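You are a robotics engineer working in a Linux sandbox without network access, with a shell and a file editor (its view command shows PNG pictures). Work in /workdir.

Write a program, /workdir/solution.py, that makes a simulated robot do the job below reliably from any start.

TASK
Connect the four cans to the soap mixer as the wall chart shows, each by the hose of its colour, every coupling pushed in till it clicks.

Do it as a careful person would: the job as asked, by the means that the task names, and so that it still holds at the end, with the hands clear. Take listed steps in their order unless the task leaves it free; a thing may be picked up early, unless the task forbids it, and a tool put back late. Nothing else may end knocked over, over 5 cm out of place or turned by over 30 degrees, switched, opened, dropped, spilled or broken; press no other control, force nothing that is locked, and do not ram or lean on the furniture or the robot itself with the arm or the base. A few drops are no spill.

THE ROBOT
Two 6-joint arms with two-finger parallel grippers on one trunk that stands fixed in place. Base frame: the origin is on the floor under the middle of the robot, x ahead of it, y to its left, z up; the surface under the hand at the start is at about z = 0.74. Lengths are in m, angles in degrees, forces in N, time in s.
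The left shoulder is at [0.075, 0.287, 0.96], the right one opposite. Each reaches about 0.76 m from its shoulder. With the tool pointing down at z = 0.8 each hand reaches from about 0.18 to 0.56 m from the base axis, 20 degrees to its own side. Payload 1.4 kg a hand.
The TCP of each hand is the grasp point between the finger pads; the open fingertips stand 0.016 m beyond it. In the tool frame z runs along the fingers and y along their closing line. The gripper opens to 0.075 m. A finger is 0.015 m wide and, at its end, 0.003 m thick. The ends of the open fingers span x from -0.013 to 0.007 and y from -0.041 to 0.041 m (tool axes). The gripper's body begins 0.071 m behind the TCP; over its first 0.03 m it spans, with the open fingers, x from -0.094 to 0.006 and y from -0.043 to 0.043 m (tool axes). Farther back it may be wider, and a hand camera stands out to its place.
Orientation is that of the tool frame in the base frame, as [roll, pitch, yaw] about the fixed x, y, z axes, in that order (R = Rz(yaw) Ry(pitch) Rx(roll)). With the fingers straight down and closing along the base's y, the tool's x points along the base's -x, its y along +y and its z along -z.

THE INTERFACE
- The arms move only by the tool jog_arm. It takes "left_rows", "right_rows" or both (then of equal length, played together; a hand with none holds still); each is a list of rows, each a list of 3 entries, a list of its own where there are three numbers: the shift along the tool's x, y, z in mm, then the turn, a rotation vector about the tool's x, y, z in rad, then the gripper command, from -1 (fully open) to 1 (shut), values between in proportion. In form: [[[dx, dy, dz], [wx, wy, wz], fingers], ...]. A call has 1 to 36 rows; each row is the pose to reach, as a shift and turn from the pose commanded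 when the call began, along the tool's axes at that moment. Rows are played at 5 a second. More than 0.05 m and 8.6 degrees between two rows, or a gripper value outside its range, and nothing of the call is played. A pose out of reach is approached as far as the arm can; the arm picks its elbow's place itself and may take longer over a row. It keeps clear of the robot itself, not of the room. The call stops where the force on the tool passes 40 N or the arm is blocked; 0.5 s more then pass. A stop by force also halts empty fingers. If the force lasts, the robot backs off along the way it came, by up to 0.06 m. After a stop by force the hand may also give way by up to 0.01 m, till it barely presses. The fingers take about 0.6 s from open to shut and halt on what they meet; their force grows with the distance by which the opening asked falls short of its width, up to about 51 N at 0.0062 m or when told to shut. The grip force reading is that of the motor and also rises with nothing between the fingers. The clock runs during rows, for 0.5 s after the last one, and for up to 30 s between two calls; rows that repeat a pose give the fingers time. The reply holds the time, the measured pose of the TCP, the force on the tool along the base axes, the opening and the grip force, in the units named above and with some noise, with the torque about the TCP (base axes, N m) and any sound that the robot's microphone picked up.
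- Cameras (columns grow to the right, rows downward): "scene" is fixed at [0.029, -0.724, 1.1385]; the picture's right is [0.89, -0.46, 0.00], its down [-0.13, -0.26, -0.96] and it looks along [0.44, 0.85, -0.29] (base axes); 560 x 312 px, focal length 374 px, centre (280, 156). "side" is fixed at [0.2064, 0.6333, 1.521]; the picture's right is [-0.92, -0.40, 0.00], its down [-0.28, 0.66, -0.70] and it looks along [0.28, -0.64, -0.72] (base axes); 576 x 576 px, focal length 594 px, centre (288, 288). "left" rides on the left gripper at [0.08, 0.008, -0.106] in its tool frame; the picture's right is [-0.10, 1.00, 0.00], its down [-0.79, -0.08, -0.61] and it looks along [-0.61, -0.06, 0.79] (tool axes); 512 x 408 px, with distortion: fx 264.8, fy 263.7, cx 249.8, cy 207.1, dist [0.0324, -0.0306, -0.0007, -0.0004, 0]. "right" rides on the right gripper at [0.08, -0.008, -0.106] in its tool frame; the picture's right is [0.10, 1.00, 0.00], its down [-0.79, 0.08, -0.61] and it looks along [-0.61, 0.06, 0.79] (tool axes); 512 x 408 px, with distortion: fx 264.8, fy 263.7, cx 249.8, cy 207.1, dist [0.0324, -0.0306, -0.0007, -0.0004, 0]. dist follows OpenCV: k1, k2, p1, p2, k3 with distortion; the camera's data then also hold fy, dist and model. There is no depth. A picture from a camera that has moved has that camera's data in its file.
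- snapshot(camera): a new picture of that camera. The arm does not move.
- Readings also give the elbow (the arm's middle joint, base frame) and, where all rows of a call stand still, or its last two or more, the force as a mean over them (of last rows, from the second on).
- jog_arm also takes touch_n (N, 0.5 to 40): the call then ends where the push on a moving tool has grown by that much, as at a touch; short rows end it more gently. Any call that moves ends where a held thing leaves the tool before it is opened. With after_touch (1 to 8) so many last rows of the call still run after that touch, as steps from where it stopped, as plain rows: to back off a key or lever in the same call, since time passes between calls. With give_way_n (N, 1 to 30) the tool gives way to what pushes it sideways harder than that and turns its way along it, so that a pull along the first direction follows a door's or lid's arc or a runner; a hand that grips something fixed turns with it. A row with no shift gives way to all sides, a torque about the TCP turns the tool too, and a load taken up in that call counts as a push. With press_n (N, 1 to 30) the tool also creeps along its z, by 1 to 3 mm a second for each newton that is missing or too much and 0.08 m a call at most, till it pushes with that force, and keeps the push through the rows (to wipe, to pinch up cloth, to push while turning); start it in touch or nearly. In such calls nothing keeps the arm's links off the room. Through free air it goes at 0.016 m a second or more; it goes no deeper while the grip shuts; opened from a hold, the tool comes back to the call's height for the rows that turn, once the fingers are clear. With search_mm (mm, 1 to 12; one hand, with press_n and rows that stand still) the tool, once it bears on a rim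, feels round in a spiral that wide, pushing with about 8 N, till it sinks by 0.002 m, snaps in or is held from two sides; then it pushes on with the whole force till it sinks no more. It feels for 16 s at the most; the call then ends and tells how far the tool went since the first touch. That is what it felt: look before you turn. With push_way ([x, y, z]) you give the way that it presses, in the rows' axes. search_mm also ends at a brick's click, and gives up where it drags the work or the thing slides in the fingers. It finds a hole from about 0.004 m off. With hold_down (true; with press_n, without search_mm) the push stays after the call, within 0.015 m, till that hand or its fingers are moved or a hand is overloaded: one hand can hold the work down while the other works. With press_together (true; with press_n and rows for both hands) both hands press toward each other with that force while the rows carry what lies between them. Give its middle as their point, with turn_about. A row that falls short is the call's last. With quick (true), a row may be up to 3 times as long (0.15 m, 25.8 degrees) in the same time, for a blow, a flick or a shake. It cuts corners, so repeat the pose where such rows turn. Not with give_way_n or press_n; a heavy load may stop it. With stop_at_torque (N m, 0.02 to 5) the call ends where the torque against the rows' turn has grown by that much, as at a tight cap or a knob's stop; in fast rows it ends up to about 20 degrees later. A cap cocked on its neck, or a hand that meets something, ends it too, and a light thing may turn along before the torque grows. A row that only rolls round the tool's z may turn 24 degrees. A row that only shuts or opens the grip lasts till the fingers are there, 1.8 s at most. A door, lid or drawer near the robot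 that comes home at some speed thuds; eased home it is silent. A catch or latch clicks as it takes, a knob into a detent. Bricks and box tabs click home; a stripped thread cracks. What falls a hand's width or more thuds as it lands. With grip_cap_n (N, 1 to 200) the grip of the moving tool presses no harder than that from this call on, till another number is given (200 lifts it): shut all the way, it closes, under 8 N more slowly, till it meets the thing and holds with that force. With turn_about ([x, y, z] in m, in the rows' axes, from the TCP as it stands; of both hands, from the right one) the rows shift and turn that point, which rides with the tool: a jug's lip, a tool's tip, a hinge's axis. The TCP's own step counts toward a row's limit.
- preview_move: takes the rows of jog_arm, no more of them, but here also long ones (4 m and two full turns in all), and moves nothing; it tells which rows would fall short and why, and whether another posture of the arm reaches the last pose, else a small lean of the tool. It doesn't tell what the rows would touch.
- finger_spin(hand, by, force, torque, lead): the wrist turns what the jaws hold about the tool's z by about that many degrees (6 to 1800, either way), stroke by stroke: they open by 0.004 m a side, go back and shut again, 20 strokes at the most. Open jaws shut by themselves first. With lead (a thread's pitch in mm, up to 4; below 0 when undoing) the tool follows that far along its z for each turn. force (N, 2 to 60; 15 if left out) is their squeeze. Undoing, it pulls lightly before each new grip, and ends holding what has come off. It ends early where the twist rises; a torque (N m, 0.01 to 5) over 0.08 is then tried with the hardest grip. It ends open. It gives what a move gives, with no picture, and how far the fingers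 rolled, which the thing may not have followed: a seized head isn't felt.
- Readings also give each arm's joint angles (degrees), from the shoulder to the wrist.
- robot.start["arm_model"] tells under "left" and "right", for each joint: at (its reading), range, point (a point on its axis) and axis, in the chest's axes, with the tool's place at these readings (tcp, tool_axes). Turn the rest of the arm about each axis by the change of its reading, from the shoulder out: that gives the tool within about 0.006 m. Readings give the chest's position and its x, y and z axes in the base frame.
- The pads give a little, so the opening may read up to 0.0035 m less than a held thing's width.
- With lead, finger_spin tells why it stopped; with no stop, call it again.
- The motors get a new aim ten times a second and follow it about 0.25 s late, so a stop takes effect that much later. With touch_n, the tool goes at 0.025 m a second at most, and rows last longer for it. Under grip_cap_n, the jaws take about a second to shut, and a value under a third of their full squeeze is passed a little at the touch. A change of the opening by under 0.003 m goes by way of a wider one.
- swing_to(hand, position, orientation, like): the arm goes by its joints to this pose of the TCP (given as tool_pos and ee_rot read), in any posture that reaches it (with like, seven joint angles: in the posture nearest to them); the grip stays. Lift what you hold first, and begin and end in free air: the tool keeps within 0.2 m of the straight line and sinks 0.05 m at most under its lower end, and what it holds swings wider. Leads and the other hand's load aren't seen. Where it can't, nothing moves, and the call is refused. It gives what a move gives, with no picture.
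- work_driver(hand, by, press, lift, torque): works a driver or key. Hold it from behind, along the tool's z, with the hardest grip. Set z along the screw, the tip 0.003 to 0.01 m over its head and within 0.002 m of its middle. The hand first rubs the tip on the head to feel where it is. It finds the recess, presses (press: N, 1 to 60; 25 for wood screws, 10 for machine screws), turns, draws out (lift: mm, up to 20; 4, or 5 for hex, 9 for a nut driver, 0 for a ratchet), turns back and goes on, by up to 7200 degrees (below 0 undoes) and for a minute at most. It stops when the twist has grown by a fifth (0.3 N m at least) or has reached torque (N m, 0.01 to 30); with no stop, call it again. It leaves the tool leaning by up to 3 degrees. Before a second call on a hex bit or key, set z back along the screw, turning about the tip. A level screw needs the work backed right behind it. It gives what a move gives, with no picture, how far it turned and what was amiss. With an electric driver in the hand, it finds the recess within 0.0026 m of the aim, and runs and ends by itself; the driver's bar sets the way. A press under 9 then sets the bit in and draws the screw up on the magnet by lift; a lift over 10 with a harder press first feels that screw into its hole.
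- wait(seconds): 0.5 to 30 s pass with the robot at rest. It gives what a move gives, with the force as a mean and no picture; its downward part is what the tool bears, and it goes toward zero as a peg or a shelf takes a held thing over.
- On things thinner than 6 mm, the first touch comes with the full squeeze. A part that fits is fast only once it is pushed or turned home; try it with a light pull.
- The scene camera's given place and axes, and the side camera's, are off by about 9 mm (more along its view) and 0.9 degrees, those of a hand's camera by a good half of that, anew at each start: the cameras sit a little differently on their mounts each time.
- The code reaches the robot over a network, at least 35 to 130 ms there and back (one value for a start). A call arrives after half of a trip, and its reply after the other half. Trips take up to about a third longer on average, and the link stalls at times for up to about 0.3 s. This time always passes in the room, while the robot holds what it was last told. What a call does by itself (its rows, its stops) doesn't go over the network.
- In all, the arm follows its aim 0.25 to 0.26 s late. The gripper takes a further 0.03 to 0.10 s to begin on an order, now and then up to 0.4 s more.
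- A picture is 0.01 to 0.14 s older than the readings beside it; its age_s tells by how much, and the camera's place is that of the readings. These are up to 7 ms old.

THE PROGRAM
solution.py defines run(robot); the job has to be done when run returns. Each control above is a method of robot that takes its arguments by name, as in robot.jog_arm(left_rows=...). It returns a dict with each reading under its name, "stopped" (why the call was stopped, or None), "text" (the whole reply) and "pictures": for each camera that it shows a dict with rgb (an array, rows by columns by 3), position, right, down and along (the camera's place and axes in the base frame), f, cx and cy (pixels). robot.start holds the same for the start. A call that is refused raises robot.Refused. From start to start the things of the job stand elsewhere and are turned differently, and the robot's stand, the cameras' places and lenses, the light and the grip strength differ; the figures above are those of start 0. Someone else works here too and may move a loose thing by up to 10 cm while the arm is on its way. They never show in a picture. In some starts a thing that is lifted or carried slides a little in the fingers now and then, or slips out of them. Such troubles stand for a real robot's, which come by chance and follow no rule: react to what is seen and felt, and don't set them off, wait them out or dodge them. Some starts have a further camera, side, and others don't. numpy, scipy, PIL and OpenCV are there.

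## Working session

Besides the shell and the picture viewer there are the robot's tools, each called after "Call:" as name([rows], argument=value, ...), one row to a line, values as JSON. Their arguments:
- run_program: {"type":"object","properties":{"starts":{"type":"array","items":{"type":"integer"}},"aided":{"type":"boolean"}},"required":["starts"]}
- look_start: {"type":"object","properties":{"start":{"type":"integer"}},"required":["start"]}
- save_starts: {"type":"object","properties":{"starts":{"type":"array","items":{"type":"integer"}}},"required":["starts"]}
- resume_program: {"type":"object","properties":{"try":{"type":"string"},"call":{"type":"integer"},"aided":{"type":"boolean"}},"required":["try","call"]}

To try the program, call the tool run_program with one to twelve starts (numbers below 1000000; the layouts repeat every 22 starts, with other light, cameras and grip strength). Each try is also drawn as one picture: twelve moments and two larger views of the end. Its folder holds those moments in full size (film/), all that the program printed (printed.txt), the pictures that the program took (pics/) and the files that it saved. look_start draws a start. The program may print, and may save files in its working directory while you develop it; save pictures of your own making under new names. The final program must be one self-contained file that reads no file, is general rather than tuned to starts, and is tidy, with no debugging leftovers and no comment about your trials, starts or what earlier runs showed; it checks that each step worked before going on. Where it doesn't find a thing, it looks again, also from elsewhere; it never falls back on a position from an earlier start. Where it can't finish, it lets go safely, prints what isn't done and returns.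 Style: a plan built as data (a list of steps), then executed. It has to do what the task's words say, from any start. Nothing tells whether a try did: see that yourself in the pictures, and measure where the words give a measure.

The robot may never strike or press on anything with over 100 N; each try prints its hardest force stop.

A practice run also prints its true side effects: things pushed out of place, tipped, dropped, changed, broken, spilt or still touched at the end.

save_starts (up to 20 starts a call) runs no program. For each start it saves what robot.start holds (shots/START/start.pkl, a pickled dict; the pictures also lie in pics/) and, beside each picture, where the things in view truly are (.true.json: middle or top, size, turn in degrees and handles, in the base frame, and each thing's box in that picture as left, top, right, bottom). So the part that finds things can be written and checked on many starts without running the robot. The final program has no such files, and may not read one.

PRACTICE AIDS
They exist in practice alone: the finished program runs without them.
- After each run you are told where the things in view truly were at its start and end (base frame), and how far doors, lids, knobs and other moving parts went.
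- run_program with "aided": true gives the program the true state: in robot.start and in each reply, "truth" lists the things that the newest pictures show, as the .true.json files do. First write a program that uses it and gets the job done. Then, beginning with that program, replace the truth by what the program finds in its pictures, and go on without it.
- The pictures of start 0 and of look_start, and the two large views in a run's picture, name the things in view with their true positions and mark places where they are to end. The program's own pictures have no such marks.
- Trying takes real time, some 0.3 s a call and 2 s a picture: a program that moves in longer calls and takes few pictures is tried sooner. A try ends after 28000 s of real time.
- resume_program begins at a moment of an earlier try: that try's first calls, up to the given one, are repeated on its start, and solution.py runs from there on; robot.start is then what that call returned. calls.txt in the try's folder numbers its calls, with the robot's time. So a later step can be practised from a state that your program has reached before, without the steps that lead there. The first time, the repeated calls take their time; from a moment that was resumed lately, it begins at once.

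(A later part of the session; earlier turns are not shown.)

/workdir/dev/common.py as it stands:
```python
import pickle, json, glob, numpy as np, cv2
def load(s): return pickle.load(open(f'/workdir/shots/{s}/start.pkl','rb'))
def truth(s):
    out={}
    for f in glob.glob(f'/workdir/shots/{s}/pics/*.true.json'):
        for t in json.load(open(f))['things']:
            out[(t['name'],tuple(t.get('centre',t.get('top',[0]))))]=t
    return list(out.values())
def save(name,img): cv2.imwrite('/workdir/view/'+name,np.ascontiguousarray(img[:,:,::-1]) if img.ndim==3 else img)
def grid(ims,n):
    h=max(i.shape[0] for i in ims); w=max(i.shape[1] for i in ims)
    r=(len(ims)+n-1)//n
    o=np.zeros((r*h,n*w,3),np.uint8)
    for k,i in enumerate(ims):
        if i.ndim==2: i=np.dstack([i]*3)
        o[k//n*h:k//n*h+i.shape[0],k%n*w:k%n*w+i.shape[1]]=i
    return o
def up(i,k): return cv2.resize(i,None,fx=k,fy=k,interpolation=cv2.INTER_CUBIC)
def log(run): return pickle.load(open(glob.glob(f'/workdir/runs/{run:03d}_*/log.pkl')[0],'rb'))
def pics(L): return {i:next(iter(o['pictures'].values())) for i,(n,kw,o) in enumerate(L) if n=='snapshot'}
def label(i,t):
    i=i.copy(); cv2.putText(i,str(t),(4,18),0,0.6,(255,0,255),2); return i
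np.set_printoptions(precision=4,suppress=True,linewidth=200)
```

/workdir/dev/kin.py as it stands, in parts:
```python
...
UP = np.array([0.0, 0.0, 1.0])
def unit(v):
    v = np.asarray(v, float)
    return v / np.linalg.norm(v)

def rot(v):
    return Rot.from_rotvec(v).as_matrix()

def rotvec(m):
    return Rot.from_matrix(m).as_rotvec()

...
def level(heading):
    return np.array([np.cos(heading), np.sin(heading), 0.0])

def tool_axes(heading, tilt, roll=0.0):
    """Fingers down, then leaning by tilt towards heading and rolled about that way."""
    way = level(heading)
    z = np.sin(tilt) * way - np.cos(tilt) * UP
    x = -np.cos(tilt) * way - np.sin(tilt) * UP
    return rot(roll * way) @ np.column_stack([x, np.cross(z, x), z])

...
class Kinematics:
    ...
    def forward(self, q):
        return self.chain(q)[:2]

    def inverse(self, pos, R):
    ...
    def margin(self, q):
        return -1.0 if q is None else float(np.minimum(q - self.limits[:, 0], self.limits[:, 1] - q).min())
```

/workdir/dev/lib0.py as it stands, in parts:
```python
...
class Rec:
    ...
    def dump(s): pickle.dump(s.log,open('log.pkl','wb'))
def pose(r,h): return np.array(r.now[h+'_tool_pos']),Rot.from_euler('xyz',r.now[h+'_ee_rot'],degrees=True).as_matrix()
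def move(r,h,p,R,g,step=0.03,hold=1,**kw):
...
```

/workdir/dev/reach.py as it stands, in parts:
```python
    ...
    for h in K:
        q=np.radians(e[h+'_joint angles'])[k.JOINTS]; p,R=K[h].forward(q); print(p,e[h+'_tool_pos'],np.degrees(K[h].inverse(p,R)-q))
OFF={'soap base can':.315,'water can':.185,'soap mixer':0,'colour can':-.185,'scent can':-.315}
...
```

View /workdir/view/a.png

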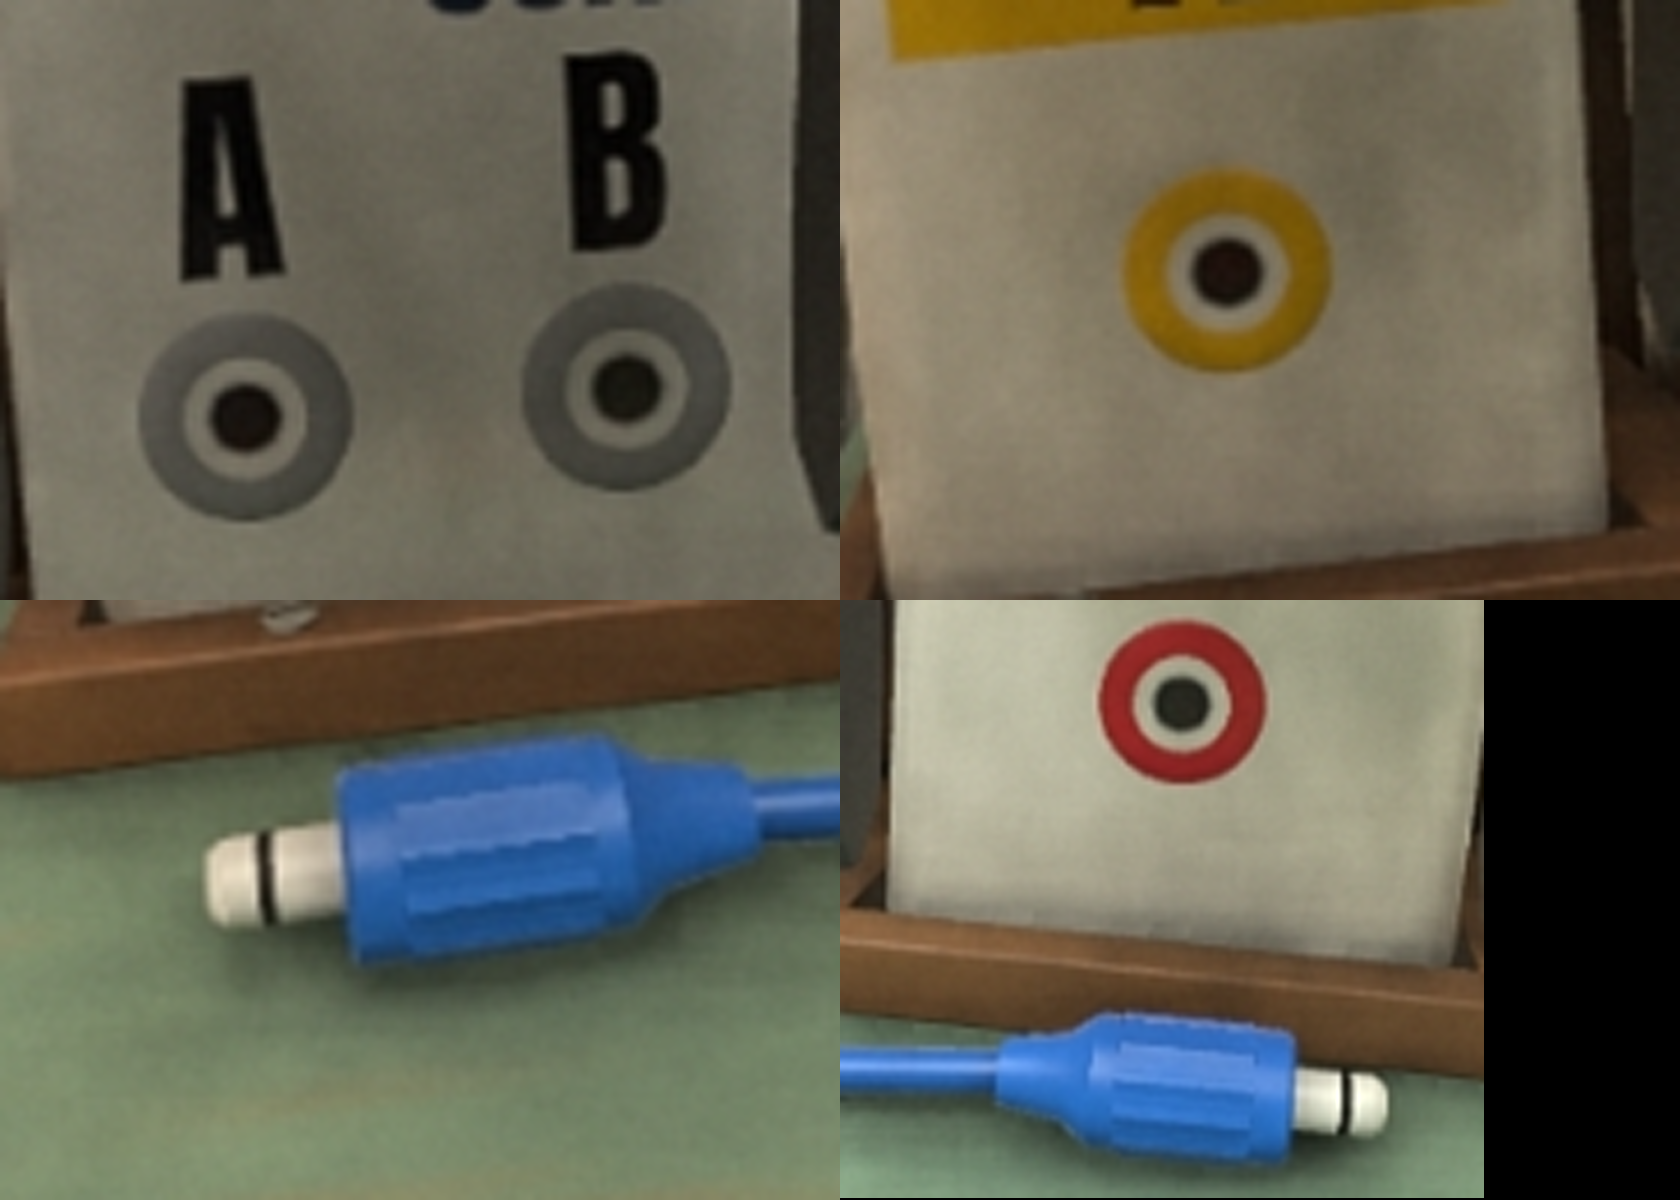

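```bash
cd /workdir/dev; cat > cam.py <<'E'
from kin import *
import cv2
class View:
    def __init__(self, pic):
        self.rgb = pic["rgb"]
        self.pos = np.array(pic["position"], float)
        self.R = Rot.from_matrix(np.column_stack([pic["right"], pic["down"], pic["along"]])).as_matrix()
        self.f = np.array([pic["f"], pic.get("fy", pic["f"])], float)
        self.c = np.array([pic["cx"], pic["cy"]], float)
        self.dist = np.array(pic.get("dist", np.zeros(5)), float)
    def pixel(self, pts):
        q = (np.asarray(pts, float) - self.pos) @ self.R
        z = np.maximum(q[..., 2], 1e-3)
        x, y = q[..., 0] / z, q[..., 1] / z
        k1, k2, p1, p2, k3 = self.dist
        r2 = np.minimum(x * x + y * y, 2.0)
        k = 1 + r2 * (k1 + r2 * (k2 + r2 * k3))
        return np.stack([x * k + 2 * p1 * x * y + p2 * (r2 + 2 * x * x),
                         y * k + p1 * (r2 + 2 * y * y) + 2 * p2 * x * y], -1) * self.f + self.c
    def ray(self, px):
        px=np.asarray(px,float)
        K=np.array([[self.f[0],0,self.c[0]],[0,self.f[1],self.c[1]],[0,0,1]])
        u=cv2.undistortPoints(px.reshape(-1,1,2),K,self.dist).reshape(-1,2)
        return (np.c_[u,np.ones(len(u))]@self.R.T).reshape(px.shape[:-1]+(3,))
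    def sample(self, pts):
        px=self.pixel(pts).astype(np.float32)
        return cv2.remap(self.rgb,px[...,0],px[...,1],cv2.INTER_LINEAR)
E
cat > ba.py <<'E'
from common import *; from cam import *
from scipy.optimize import least_squares
L=log(3); P=pics(L)
def holes(rgb):
    g=rgb.astype(np.float32).min(2); out=[]
    bg=cv2.morphologyEx(g,cv2.MORPH_CLOSE,cv2.getStructuringElement(cv2.MORPH_ELLIPSE,(19,19)))
    g4=cv2.resize(g/(bg+1),None,fx=4,fy=4,interpolation=cv2.INTER_CUBIC)
    cs,_=cv2.findContours((g4<0.58).astype(np.uint8),cv2.RETR_LIST,cv2.CHAIN_APPROX_NONE)
    for c in cs:
        a=cv2.contourArea(c,True)
        if -4000<a<-200:
            (x,y),(w,h),_=cv2.fitEllipse(c)
            if w/h>0.6 and -a/(np.pi*w*h/4)>0.985: out.append(((x+.5)/4-.5,(y+.5)/4-.5,np.sqrt(w*h)/4))
    return np.array(out)
def labels(rgb):
    r4=cv2.resize(rgb,None,fx=4,fy=4,interpolation=cv2.INTER_CUBIC); hsv=cv2.cvtColor(r4,cv2.COLOR_RGB2HSV); H,S=hsv[...,0].astype(int),hsv[...,1]
    out=[]
    for k,h in ((0,22),(1,107),(6,178),(7,68)):
        m=((np.abs((H-h+90)%180-90)<8)&(S>(140 if k in(0,6) else 80))&(hsv[...,2]>60)).astype(np.uint8)
        for c in cv2.findContours(m,cv2.RETR_EXTERNAL,cv2.CHAIN_APPROX_NONE)[0]:
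            if cv2.contourArea(c)<16*1500: continue
            q=cv2.approxPolyDP(cv2.convexHull(c),10,True)[:,0].astype(float)
            if len(q)!=4 or q.min()<4 or q[:,0].max()>2040 or cv2.contourArea(c)<0.96*cv2.contourArea(cv2.convexHull(c)): continue
            c=c[:,0].astype(float); lines=[]
            for i in range(4):
                a,b=q[i],q[(i+1)%4]; d=unit(b-a); t=(c-a)@d; n=np.abs((c-a)@[-d[1],d[0]]); s=c[(t>15)&(t<np.linalg.norm(b-a)-15)&(n<10)]
                vx,vy,x,y=cv2.fitLine(s.astype(np.float32),cv2.DIST_HUBER,0,.01,.01).ravel(); lines.append(np.cross([x,y,1],[x+vx*100,y+vy*100,1]))
            for i in range(4):
                p=np.cross(lines[i],lines[i-1]); out.append((k,(p[:2]/p[2]+.5)/4-.5))
    return out
Y=np.array([.315,.185,.0675,.0225,-.0225,-.0675,-.185,-.315])
def model(m):
    z,sp,hw,z0,z1,zm,xm=m; y=Y.copy(); y[2:6]=np.array([1.5,.5,-.5,-1.5])*sp
    d={('p',k):np.array([.545+(xm if 2<=k<6 else 0),y[k]-.005,zm if 2<=k<6 else z]) for k in range(8)}
    for k in (0,1,6,7):
        for j,(a,b) in enumerate(((hw,z0),(-hw,z0),(hw,z1),(-hw,z1))): d[('l',k,j)]=np.array([.545,y[k]-.005+a,z+b])
    return d
m0=np.array([.80,.045,.044,.025,.075,.80,0]); M=model(m0); obs=[]; V={}
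for i,p in P.items():
    if L[i][1]['camera'] not in('left','right') or i==5: continue
    v=View(p); hs=holes(p['rgb']); o=[]
    for k in range(8):
        px=v.pixel(M['p',k]); d=np.linalg.norm(hs[:,:2]-px,axis=1)
        if d.min()<20: o.append((i,('p',k),hs[d.argmin(),:2]))
    for k,q in labels(p['rgb']):
        d=[np.linalg.norm(v.pixel(M['l',k,j])-q) for j in range(4)]
        if min(d)<30: o.append((i,('l',k,int(np.argmin(d))),q))
    print(i,[x[1] for x in o])
    if len(o)>=6: obs+=o; V[i]=v
ids=list(V)
def res(x):
    M=model(x[:7]); r=[]
    for i,k,px in obs:
        e=x[7+6*ids.index(i):][:6]; v=View(P[i]); v.pos=v.pos+e[:3]; v.R=rot(e[3:])@v.R
        r+=list(v.pixel(M[k])-px)
    return np.r_[r,(x[7:].reshape(-1,6)[:,:3]*5).ravel()]
s=least_squares(res,np.r_[m0,np.zeros(6*len(ids))],loss='soft_l1',f_scale=.5)
print(s.x[:7],np.median(np.abs(s.fun)))
for n,i in enumerate(ids):
    e=s.x[7+6*n:][:6]; h=L[i][1]['camera']; tcp=np.array(L[i-1][2][h+'_tool_pos']); v=V[i]
    print(i,h,tcp,'cam',np.round(e[:3]*1000,1),np.round(np.degrees(e[3:]),2),'tcp',np.round(1000*(v.pos+e[:3]+rot(e[3:])@(tcp-v.pos)-tcp),1),L[i-1][2][h+'_joint angles'])
E
python3 ba.py
```

```text
3 [('l', 0, 0), ('l', 0, 0), ('l', 0, 1), ('l', 0, 1), ('l', 1, 0), ('l', 1, 0), ('l', 1, 1), ('l', 1, 1), ('l', 6, 0), ('l', 6, 0), ('l', 6, 1), ('l', 6, 1)]
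7 [('l', 1, 0), ('l', 1, 2), ('l', 1, 3), ('l', 1, 1)]
9 []
11 []
13 [('l', 1, 0), ('l', 1, 1)]
15 []
17 [('l', 0, 1)]
19 []
21 [('l', 1, 0), ('l', 1, 1)]
25 [('p', 3), ('p', 4), ('p', 5), ('p', 6)]
27 [('p', 3), ('p', 4), ('p', 5), ('p', 6), ('p', 7)]
29 [('p', 6), ('p', 7)]
31 [('p', 6)]
[ 0.965  -0.0166  0.0393 -0.1385  0.0735  0.7993 -0.0001] 2.7309184702725133
3 left [0.3595 0.0999 0.9484] cam [ 0. -4. -0.] [-1.   -0.58  0.49] tcp [ 0.4 -3.4  1.4] [41.2, -0.5, 0.0, 117.2, 31.4, 114.6, 34.4]
```

```bash
cd /workdir/dev; python3 - <<'E'
import re
s=open('ba.py').read()
s=s.replace("""    for k in range(8):
        px=v.pixel(M['p',k]);""","""    ims.append(p['rgb'].copy())
    for k in M: cv2.circle(ims[-1],tuple(np.clip(v.pixel(M[k]),-999,999).astype(int).tolist()),2,(255,0,255),-1)
    for x in hs: cv2.circle(ims[-1],(int(x[0]),int(x[1])),2,(0,255,255),-1)
    for k in range(8):
        px=v.pixel(M['p',k]);""").replace("obs=[];","obs=[]; ims=[];").replace("ids=list(V)","ids=list(V); save('a.png',grid([ims[i][::-1,::-1] for i in (0,1,3,5,9,10)],3)); exit()")
exec(s)
E
```

```text
3 [('l', 0, 0), ('l', 0, 0), ('l', 0, 1), ('l', 0, 1), ('l', 1, 0), ('l', 1, 0), ('l', 1, 1), ('l', 1, 1), ('l', 6, 0), ('l', 6, 0), ('l', 6, 1), ('l', 6, 1)]
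7 [('l', 1, 0), ('l', 1, 2), ('l', 1, 3), ('l', 1, 1)]
9 []
11 []
13 [('l', 1, 0), ('l', 1, 1)]
15 []
17 [('l', 0, 1)]
19 []
21 [('l', 1, 0), ('l', 1, 1)]
25 [('p', 3), ('p', 4), ('p', 5), ('p', 6)]
27 [('p', 3), ('p', 4), ('p', 5), ('p', 6), ('p', 7)]
29 [('p', 6), ('p', 7)]
31 [('p', 6)]
```

View /workdir/view/a.png

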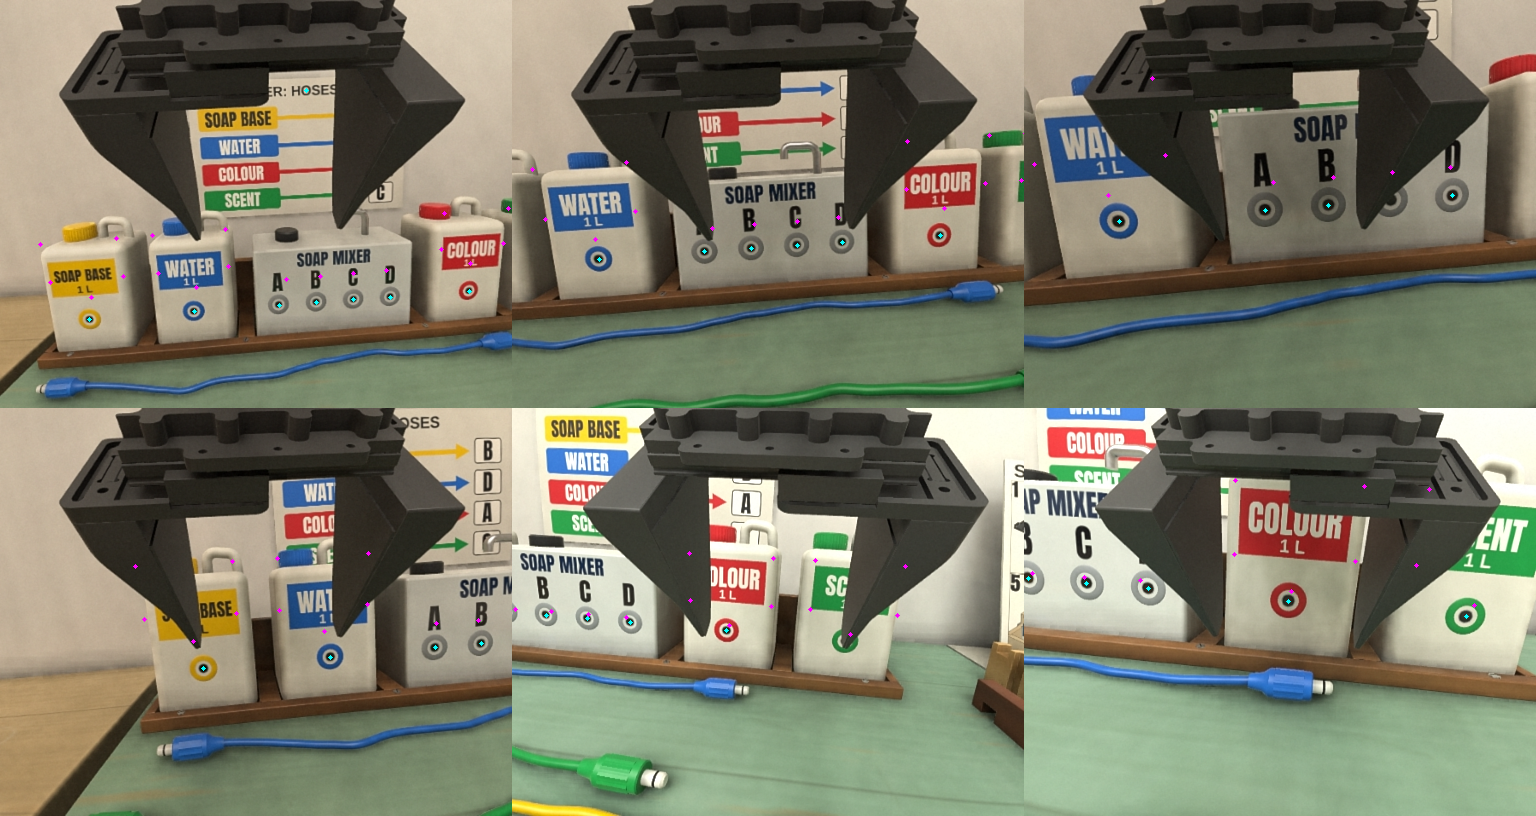

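```bash
cd /workdir/dev; python3 - <<'E'
s=open('ba.py').read()
s=s.replace("m0=np.array([.80,.045,.044,.025,.075,.80,0])","m0=np.array([.80,.045,.038,.028,.075,.80,0])")
s=s.replace("o=[]\n","""o=[]
    v.R=rot([0,np.radians(-4.5 if L[i][1]['camera']=='left' else -1.5),0])@v.R
    hsv=cv2.cvtColor(p['rgb'],cv2.COLOR_RGB2HSV)
    for j,h in ((0,107),(1,107),(2,68)):
        px=v.pixel(M['c',j]); rad=9e-3*265/((M['c',j]-v.pos)@v.R[:,2])
        if not(25<px[0]<490 and 15<px[1]<390): continue
        m=((np.abs(hsv[...,0].astype(int)-h)<10)&(hsv[...,1]>110)).astype(np.uint8); m=cv2.morphologyEx(m,cv2.MORPH_CLOSE,np.ones((3,3)))
        m=cv2.morphologyEx(m,cv2.MORPH_OPEN,np.ones((int(rad*1.6)//2*2+1,1)))
        n,_,st,c=cv2.connectedComponentsWithStats(m); d=np.linalg.norm(c[1:]-px,axis=1)
        if d.min()<15: o.append((i,('c',j),c[1+d.argmin()]))
""")
s=s.replace("    return d\n","    d['c',0]=np.array([.4886,.3145,.749]); d['c',1]=np.array([.5014,-.1975,.749]); d['c',2]=np.array([.395,-.1665,.749])\n    return d\n").replace("print(i,[x[1] for x in o])","print(i,''.join(x[1][0] for x in o))").replace("len(o)>=6","len(o)>=5")
open('ba.py','w').write(s)
E
python3 ba.py
```

```text
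3 pppppppllllllllllll
7 cppppppllll
9 ppppp
11 pppp
13 ppppllll
15 cpppp
17 cppllll
19 cppll
21 cpllll
25 ccpppp
27 cppppp
29 cpp
31 cp
[0.7946 0.0501 0.0395 0.0324 0.0776 0.7945 0.0002] 0.053815834243608585
3 left [0.3595 0.0999 0.9484] cam [-9.5 -3.9  1.9] [-0.93 -4.42  0.42] tcp [-7.4 -3.4 12.1] [41.2, -0.5, 0.0, 117.2, 31.4, 114.6, 34.4]
7 left [0.4041 0.003  0.8507] cam [-9.3 -4.   2.9] [-1.15 -3.95  0.52] tcp [-7.6 -3.3 12. ] [48.0, 28.2, 0.0, 104.7, 17.4, 119.4, 40.3]
9 left [ 0.4783 -0.0002  0.8093] cam [-9.  -3.   4.1] [-0.7  -3.51  0.54] tcp [-7.3 -2.1 12.2] [41.0, 42.9, 0.0, 90.6, 14.4, 114.9, 33.9]
13 left [0.4809 0.1812 0.7985] cam [-8.6 -0.4  3.3] [ 0.52 -4.62  0.79] tcp [-6.5  1.6 13.8] [18.9, 28.3, 0.0, 121.2, -8.0, 101.9, 14.6]
15 left [0.4216 0.2489 0.8512] cam [-6.7  1.1  8. ] [ 0.97 -3.58  0.83] tcp [-5.   3.4 16. ] [9.9, 6.3, 0.0, 136.8, -3.1, 96.1, 8.0]
17 left [0.477  0.3093 0.8014] cam [-7.3  4.7  5.7] [ 1.69 -4.08  0.32] tcp [-5.3  6.3 14.8] [-1.5, 24.2, 0.0, 126.9, -10.4, 89.1, -1.2]
19 left [0.4814 0.3097 0.8002] cam [  5.4 -50.3  77.5] [13.56 15.48  9.59] tcp [ -8.4 -18.6  45.9] [-1.7, 24.9, 0.0, 126.8, -12.0, 88.8, -1.4]
21 left [0.4811 0.3105 0.7998] cam [-8.   2.4  6.7] [ 1.78 -3.98  0.57] tcp [-6.2  4.5 15.5] [-1.8, 24.9, 0.0, 126.9, -12.0, 88.7, -1.5]
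25 right [ 0.4001 -0.248   0.8517] cam [ 0.  -3.2 -2. ] [-0.58 -0.73  0.14] tcp [ 0.4 -3.2 -0.5] [10.7, 1.9, 0.0, 141.0, -2.5, 96.3, 8.0]
27 right [ 0.4791 -0.1913  0.7988] cam [-1.4 -0.6  6.5] [-0.93  1.2  -0.32] tcp [-2.  -1.9  3.7] [17.3, 27.4, 0.0, 122.5, -8.6, 100.8, 13.2]
```

```bash
cd /workdir/dev; python3 -c "
from common import *; from cam import *
P=pics(log(3))
ims=[]
for s in range(6):
  d=load(s)
  for h in ('left','right'):
    v=View(d['pictures'][h]); p=np.array(d[h+'_tool_pos']); R=Rot.from_euler('xyz',d[h+'_ee_rot'],degrees=True).as_matrix()
    if s<2: print(R.T@(v.pos-p),R.T@v.R)
    im=up(v.rgb[155:205,155:340],4)
    for y in (-.039,.039):
      for x in (-.013,.007):
        q=(v.pixel(p+R@[x,y,.016])-[155,155]+.5)*4; cv2.circle(im,(int(q[0]),int(q[1])),2,(255,0,255),-1)
    ims.append(im)
save('a.png',grid(ims,2))
print({(load(s)['pictures'][h]['f'],load(s)['pictures'][h]['cx'],load(s)['pictures'][h]['rgb'].shape) for s in range(40) for h in ('left','right')})
"
```

```text
[ 0.0799  0.0073 -0.1063] [[-0.0968 -0.786  -0.6106]
 [ 0.9953 -0.0774 -0.0581]
 [-0.0016 -0.6134  0.7898]]
[ 0.0801 -0.0074 -0.1066] [[ 0.0969 -0.7863 -0.6102]
 [ 0.9953  0.076   0.0601]
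 [-0.0009 -0.6132  0.7899]]
[ 0.0792  0.0075 -0.1064] [[-0.0993 -0.7867 -0.6093]
 [ 0.9951 -0.0787 -0.0606]
 [-0.0002 -0.6124  0.7906]]
[ 0.0797 -0.0085 -0.1065] [[ 0.0948 -0.7876 -0.6088]
 [ 0.9955  0.0748  0.0582]
 [-0.0003 -0.6116  0.7912]]
{(264.8, 249.8, (408, 512, 3))}
```

View /workdir/view/a.png

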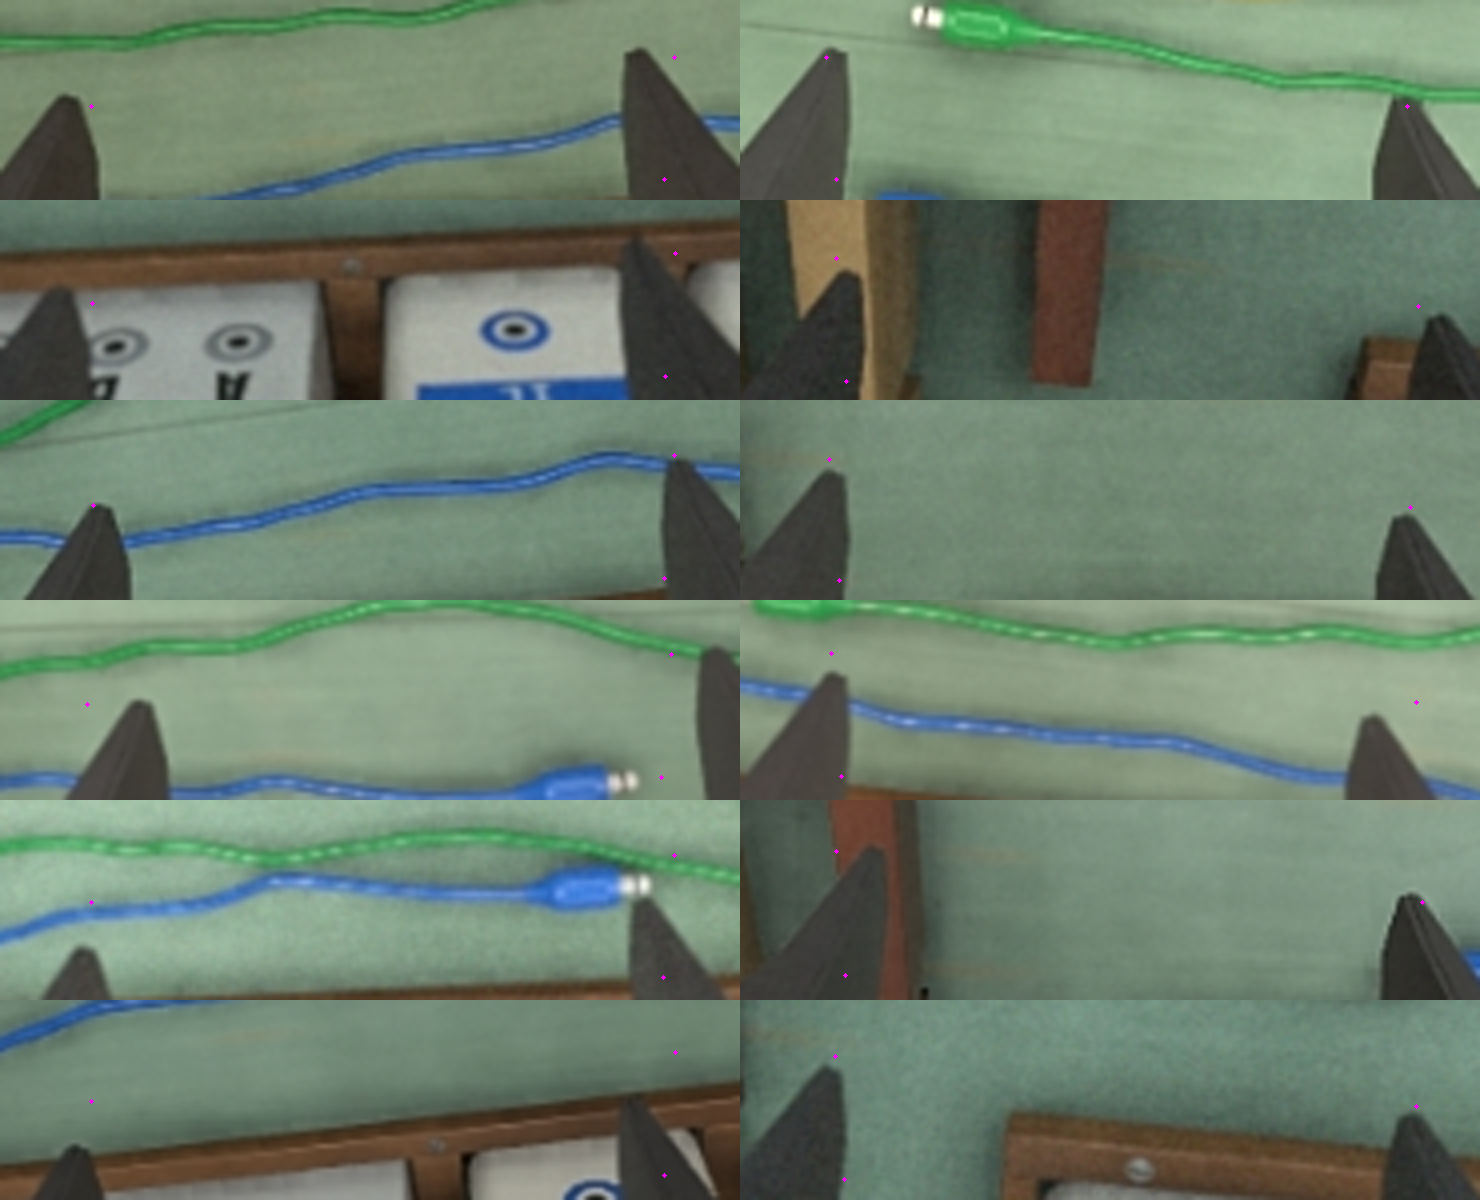

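```bash
cd /workdir/dev; cat >> lib0.py <<'E'
def jmove(r,h,p,R,g,hold=1):
    K=Kinematics(r.start,h); p0,R0=pose(r,h); q0=K.inverse(p0,R0); q1=K.inverse(np.array(p,float),R)
    if K.margin(q1)<0.05: print('unreachable',h,p); return None
    for n in range(1,35):
        ps=[K.forward(q0+(q1-q0)*i/n) for i in range(n+1)]
        if all(np.linalg.norm(a[0]-b[0])<0.035 and np.linalg.norm(rotvec(a[1].T@b[1]))<0.13 for a,b in zip(ps,ps[1:])): break
    rows=[[(R0.T@(a-p0)*1000).tolist(),rotvec(R0.T@b).tolist(),g] for a,b in ps[1:]+ps[-1:]*hold]
    out=r.jog_arm(**{h+'_rows':rows})
    p1,R1=pose(r,h); print('   err mm',np.round((p1-p)*1000,1),'deg',np.round(np.degrees(rotvec(R1@R.T)),2),'F',out[h+'_wrist_force'])
    return out
OFF={'soap base can':.315,'water can':.185,'soap mixer':0,'colour can':-.185,'scent can':-.315}
def things(o):
    t=o['truth']; return t['things'] if isinstance(t,dict) else t
def true_station(o):
    for t in things(o):
        if t['name'] in OFF:
            h=np.radians(t['yaw']+90); n=level(h); l=np.cross(UP,n)
            c=np.array(t['centre'])-OFF[t['name']]*l-0.0425*n; c[2]=0; return c,h
E
cat > e2.py <<'E'

def run(robot):
    r=Rec(robot); D=np.radians
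    try:
        c,h=true_station(robot.start); n=level(h); l=np.cross(UP,n)
        cs=[t for t in things(robot.start) if 'coupling' in t['name']]
        home=lambda hand,s: jmove(r,hand,[0.3,0.33*s,1.0],tool_axes(0,D(20)),-1)
        home('right',-1); home('left',1)
        for hand,s in (('left',1),('right',-1)):
            def at(p,hd,tl,g=-1,roll=0):
                if jmove(r,hand,p,tool_axes(D(hd),D(tl),D(roll)),g): r.snapshot(camera=hand); return True
            at([0.42,0.2*s,1.15],-10*s,60); at([0.36,0.22*s,1.02],-10*s,35); at([0.34,0.25*s,1.02],0,0)
            for b,y,z,hd,tl in ((.12,.25,.86,-25,40),(.12,.15,.86,25,40),(.14,.2,.88,50,30),(.14,.3,.88,-50,30),(.08,.315,.81,0,40),(.08,.185,.81,0,40),(.08,.05,.81,0,40),(.14,.05,.93,0,30)):
                at(c-b*n+y*s*l+z*UP,np.degrees(h)+hd*s,tl)
            k=0
            for t in cs:
                p=np.array(t['centre']); K=Kinematics(r.start,hand)
                if k<2 and (c-p)@n>0.11 and K.margin(K.inverse(p+.06*UP,tool_axes(D(t['yaw']+90),D(40))))>0.1:
                    k+=1; home(hand,s)
                    if at(p+.22*UP,t['yaw']+90,10):
                        at(p+.10*UP,t['yaw']+90,10); at(p+.05*UP,t['yaw']+90,40,0);  at(p+.22*UP,t['yaw']+90,10)
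            home(hand,s)
        if abs(c[0]-.545)<.01 and abs(c[1]+.005)<.01:
            jmove(r,'right',[0.33,-0.12,0.95],tool_axes(0,0),0.5)
            for z in (0.98,1.05,1.15):
                jmove(r,'left',[0.37,0.04,z],tool_axes(D(-90),D(60)),-1); r.snapshot(camera='left')
    finally:
        r.dump()
E
cat kin.py lib0.py e2.py > ../solution.py
```

```text
(no output)
```

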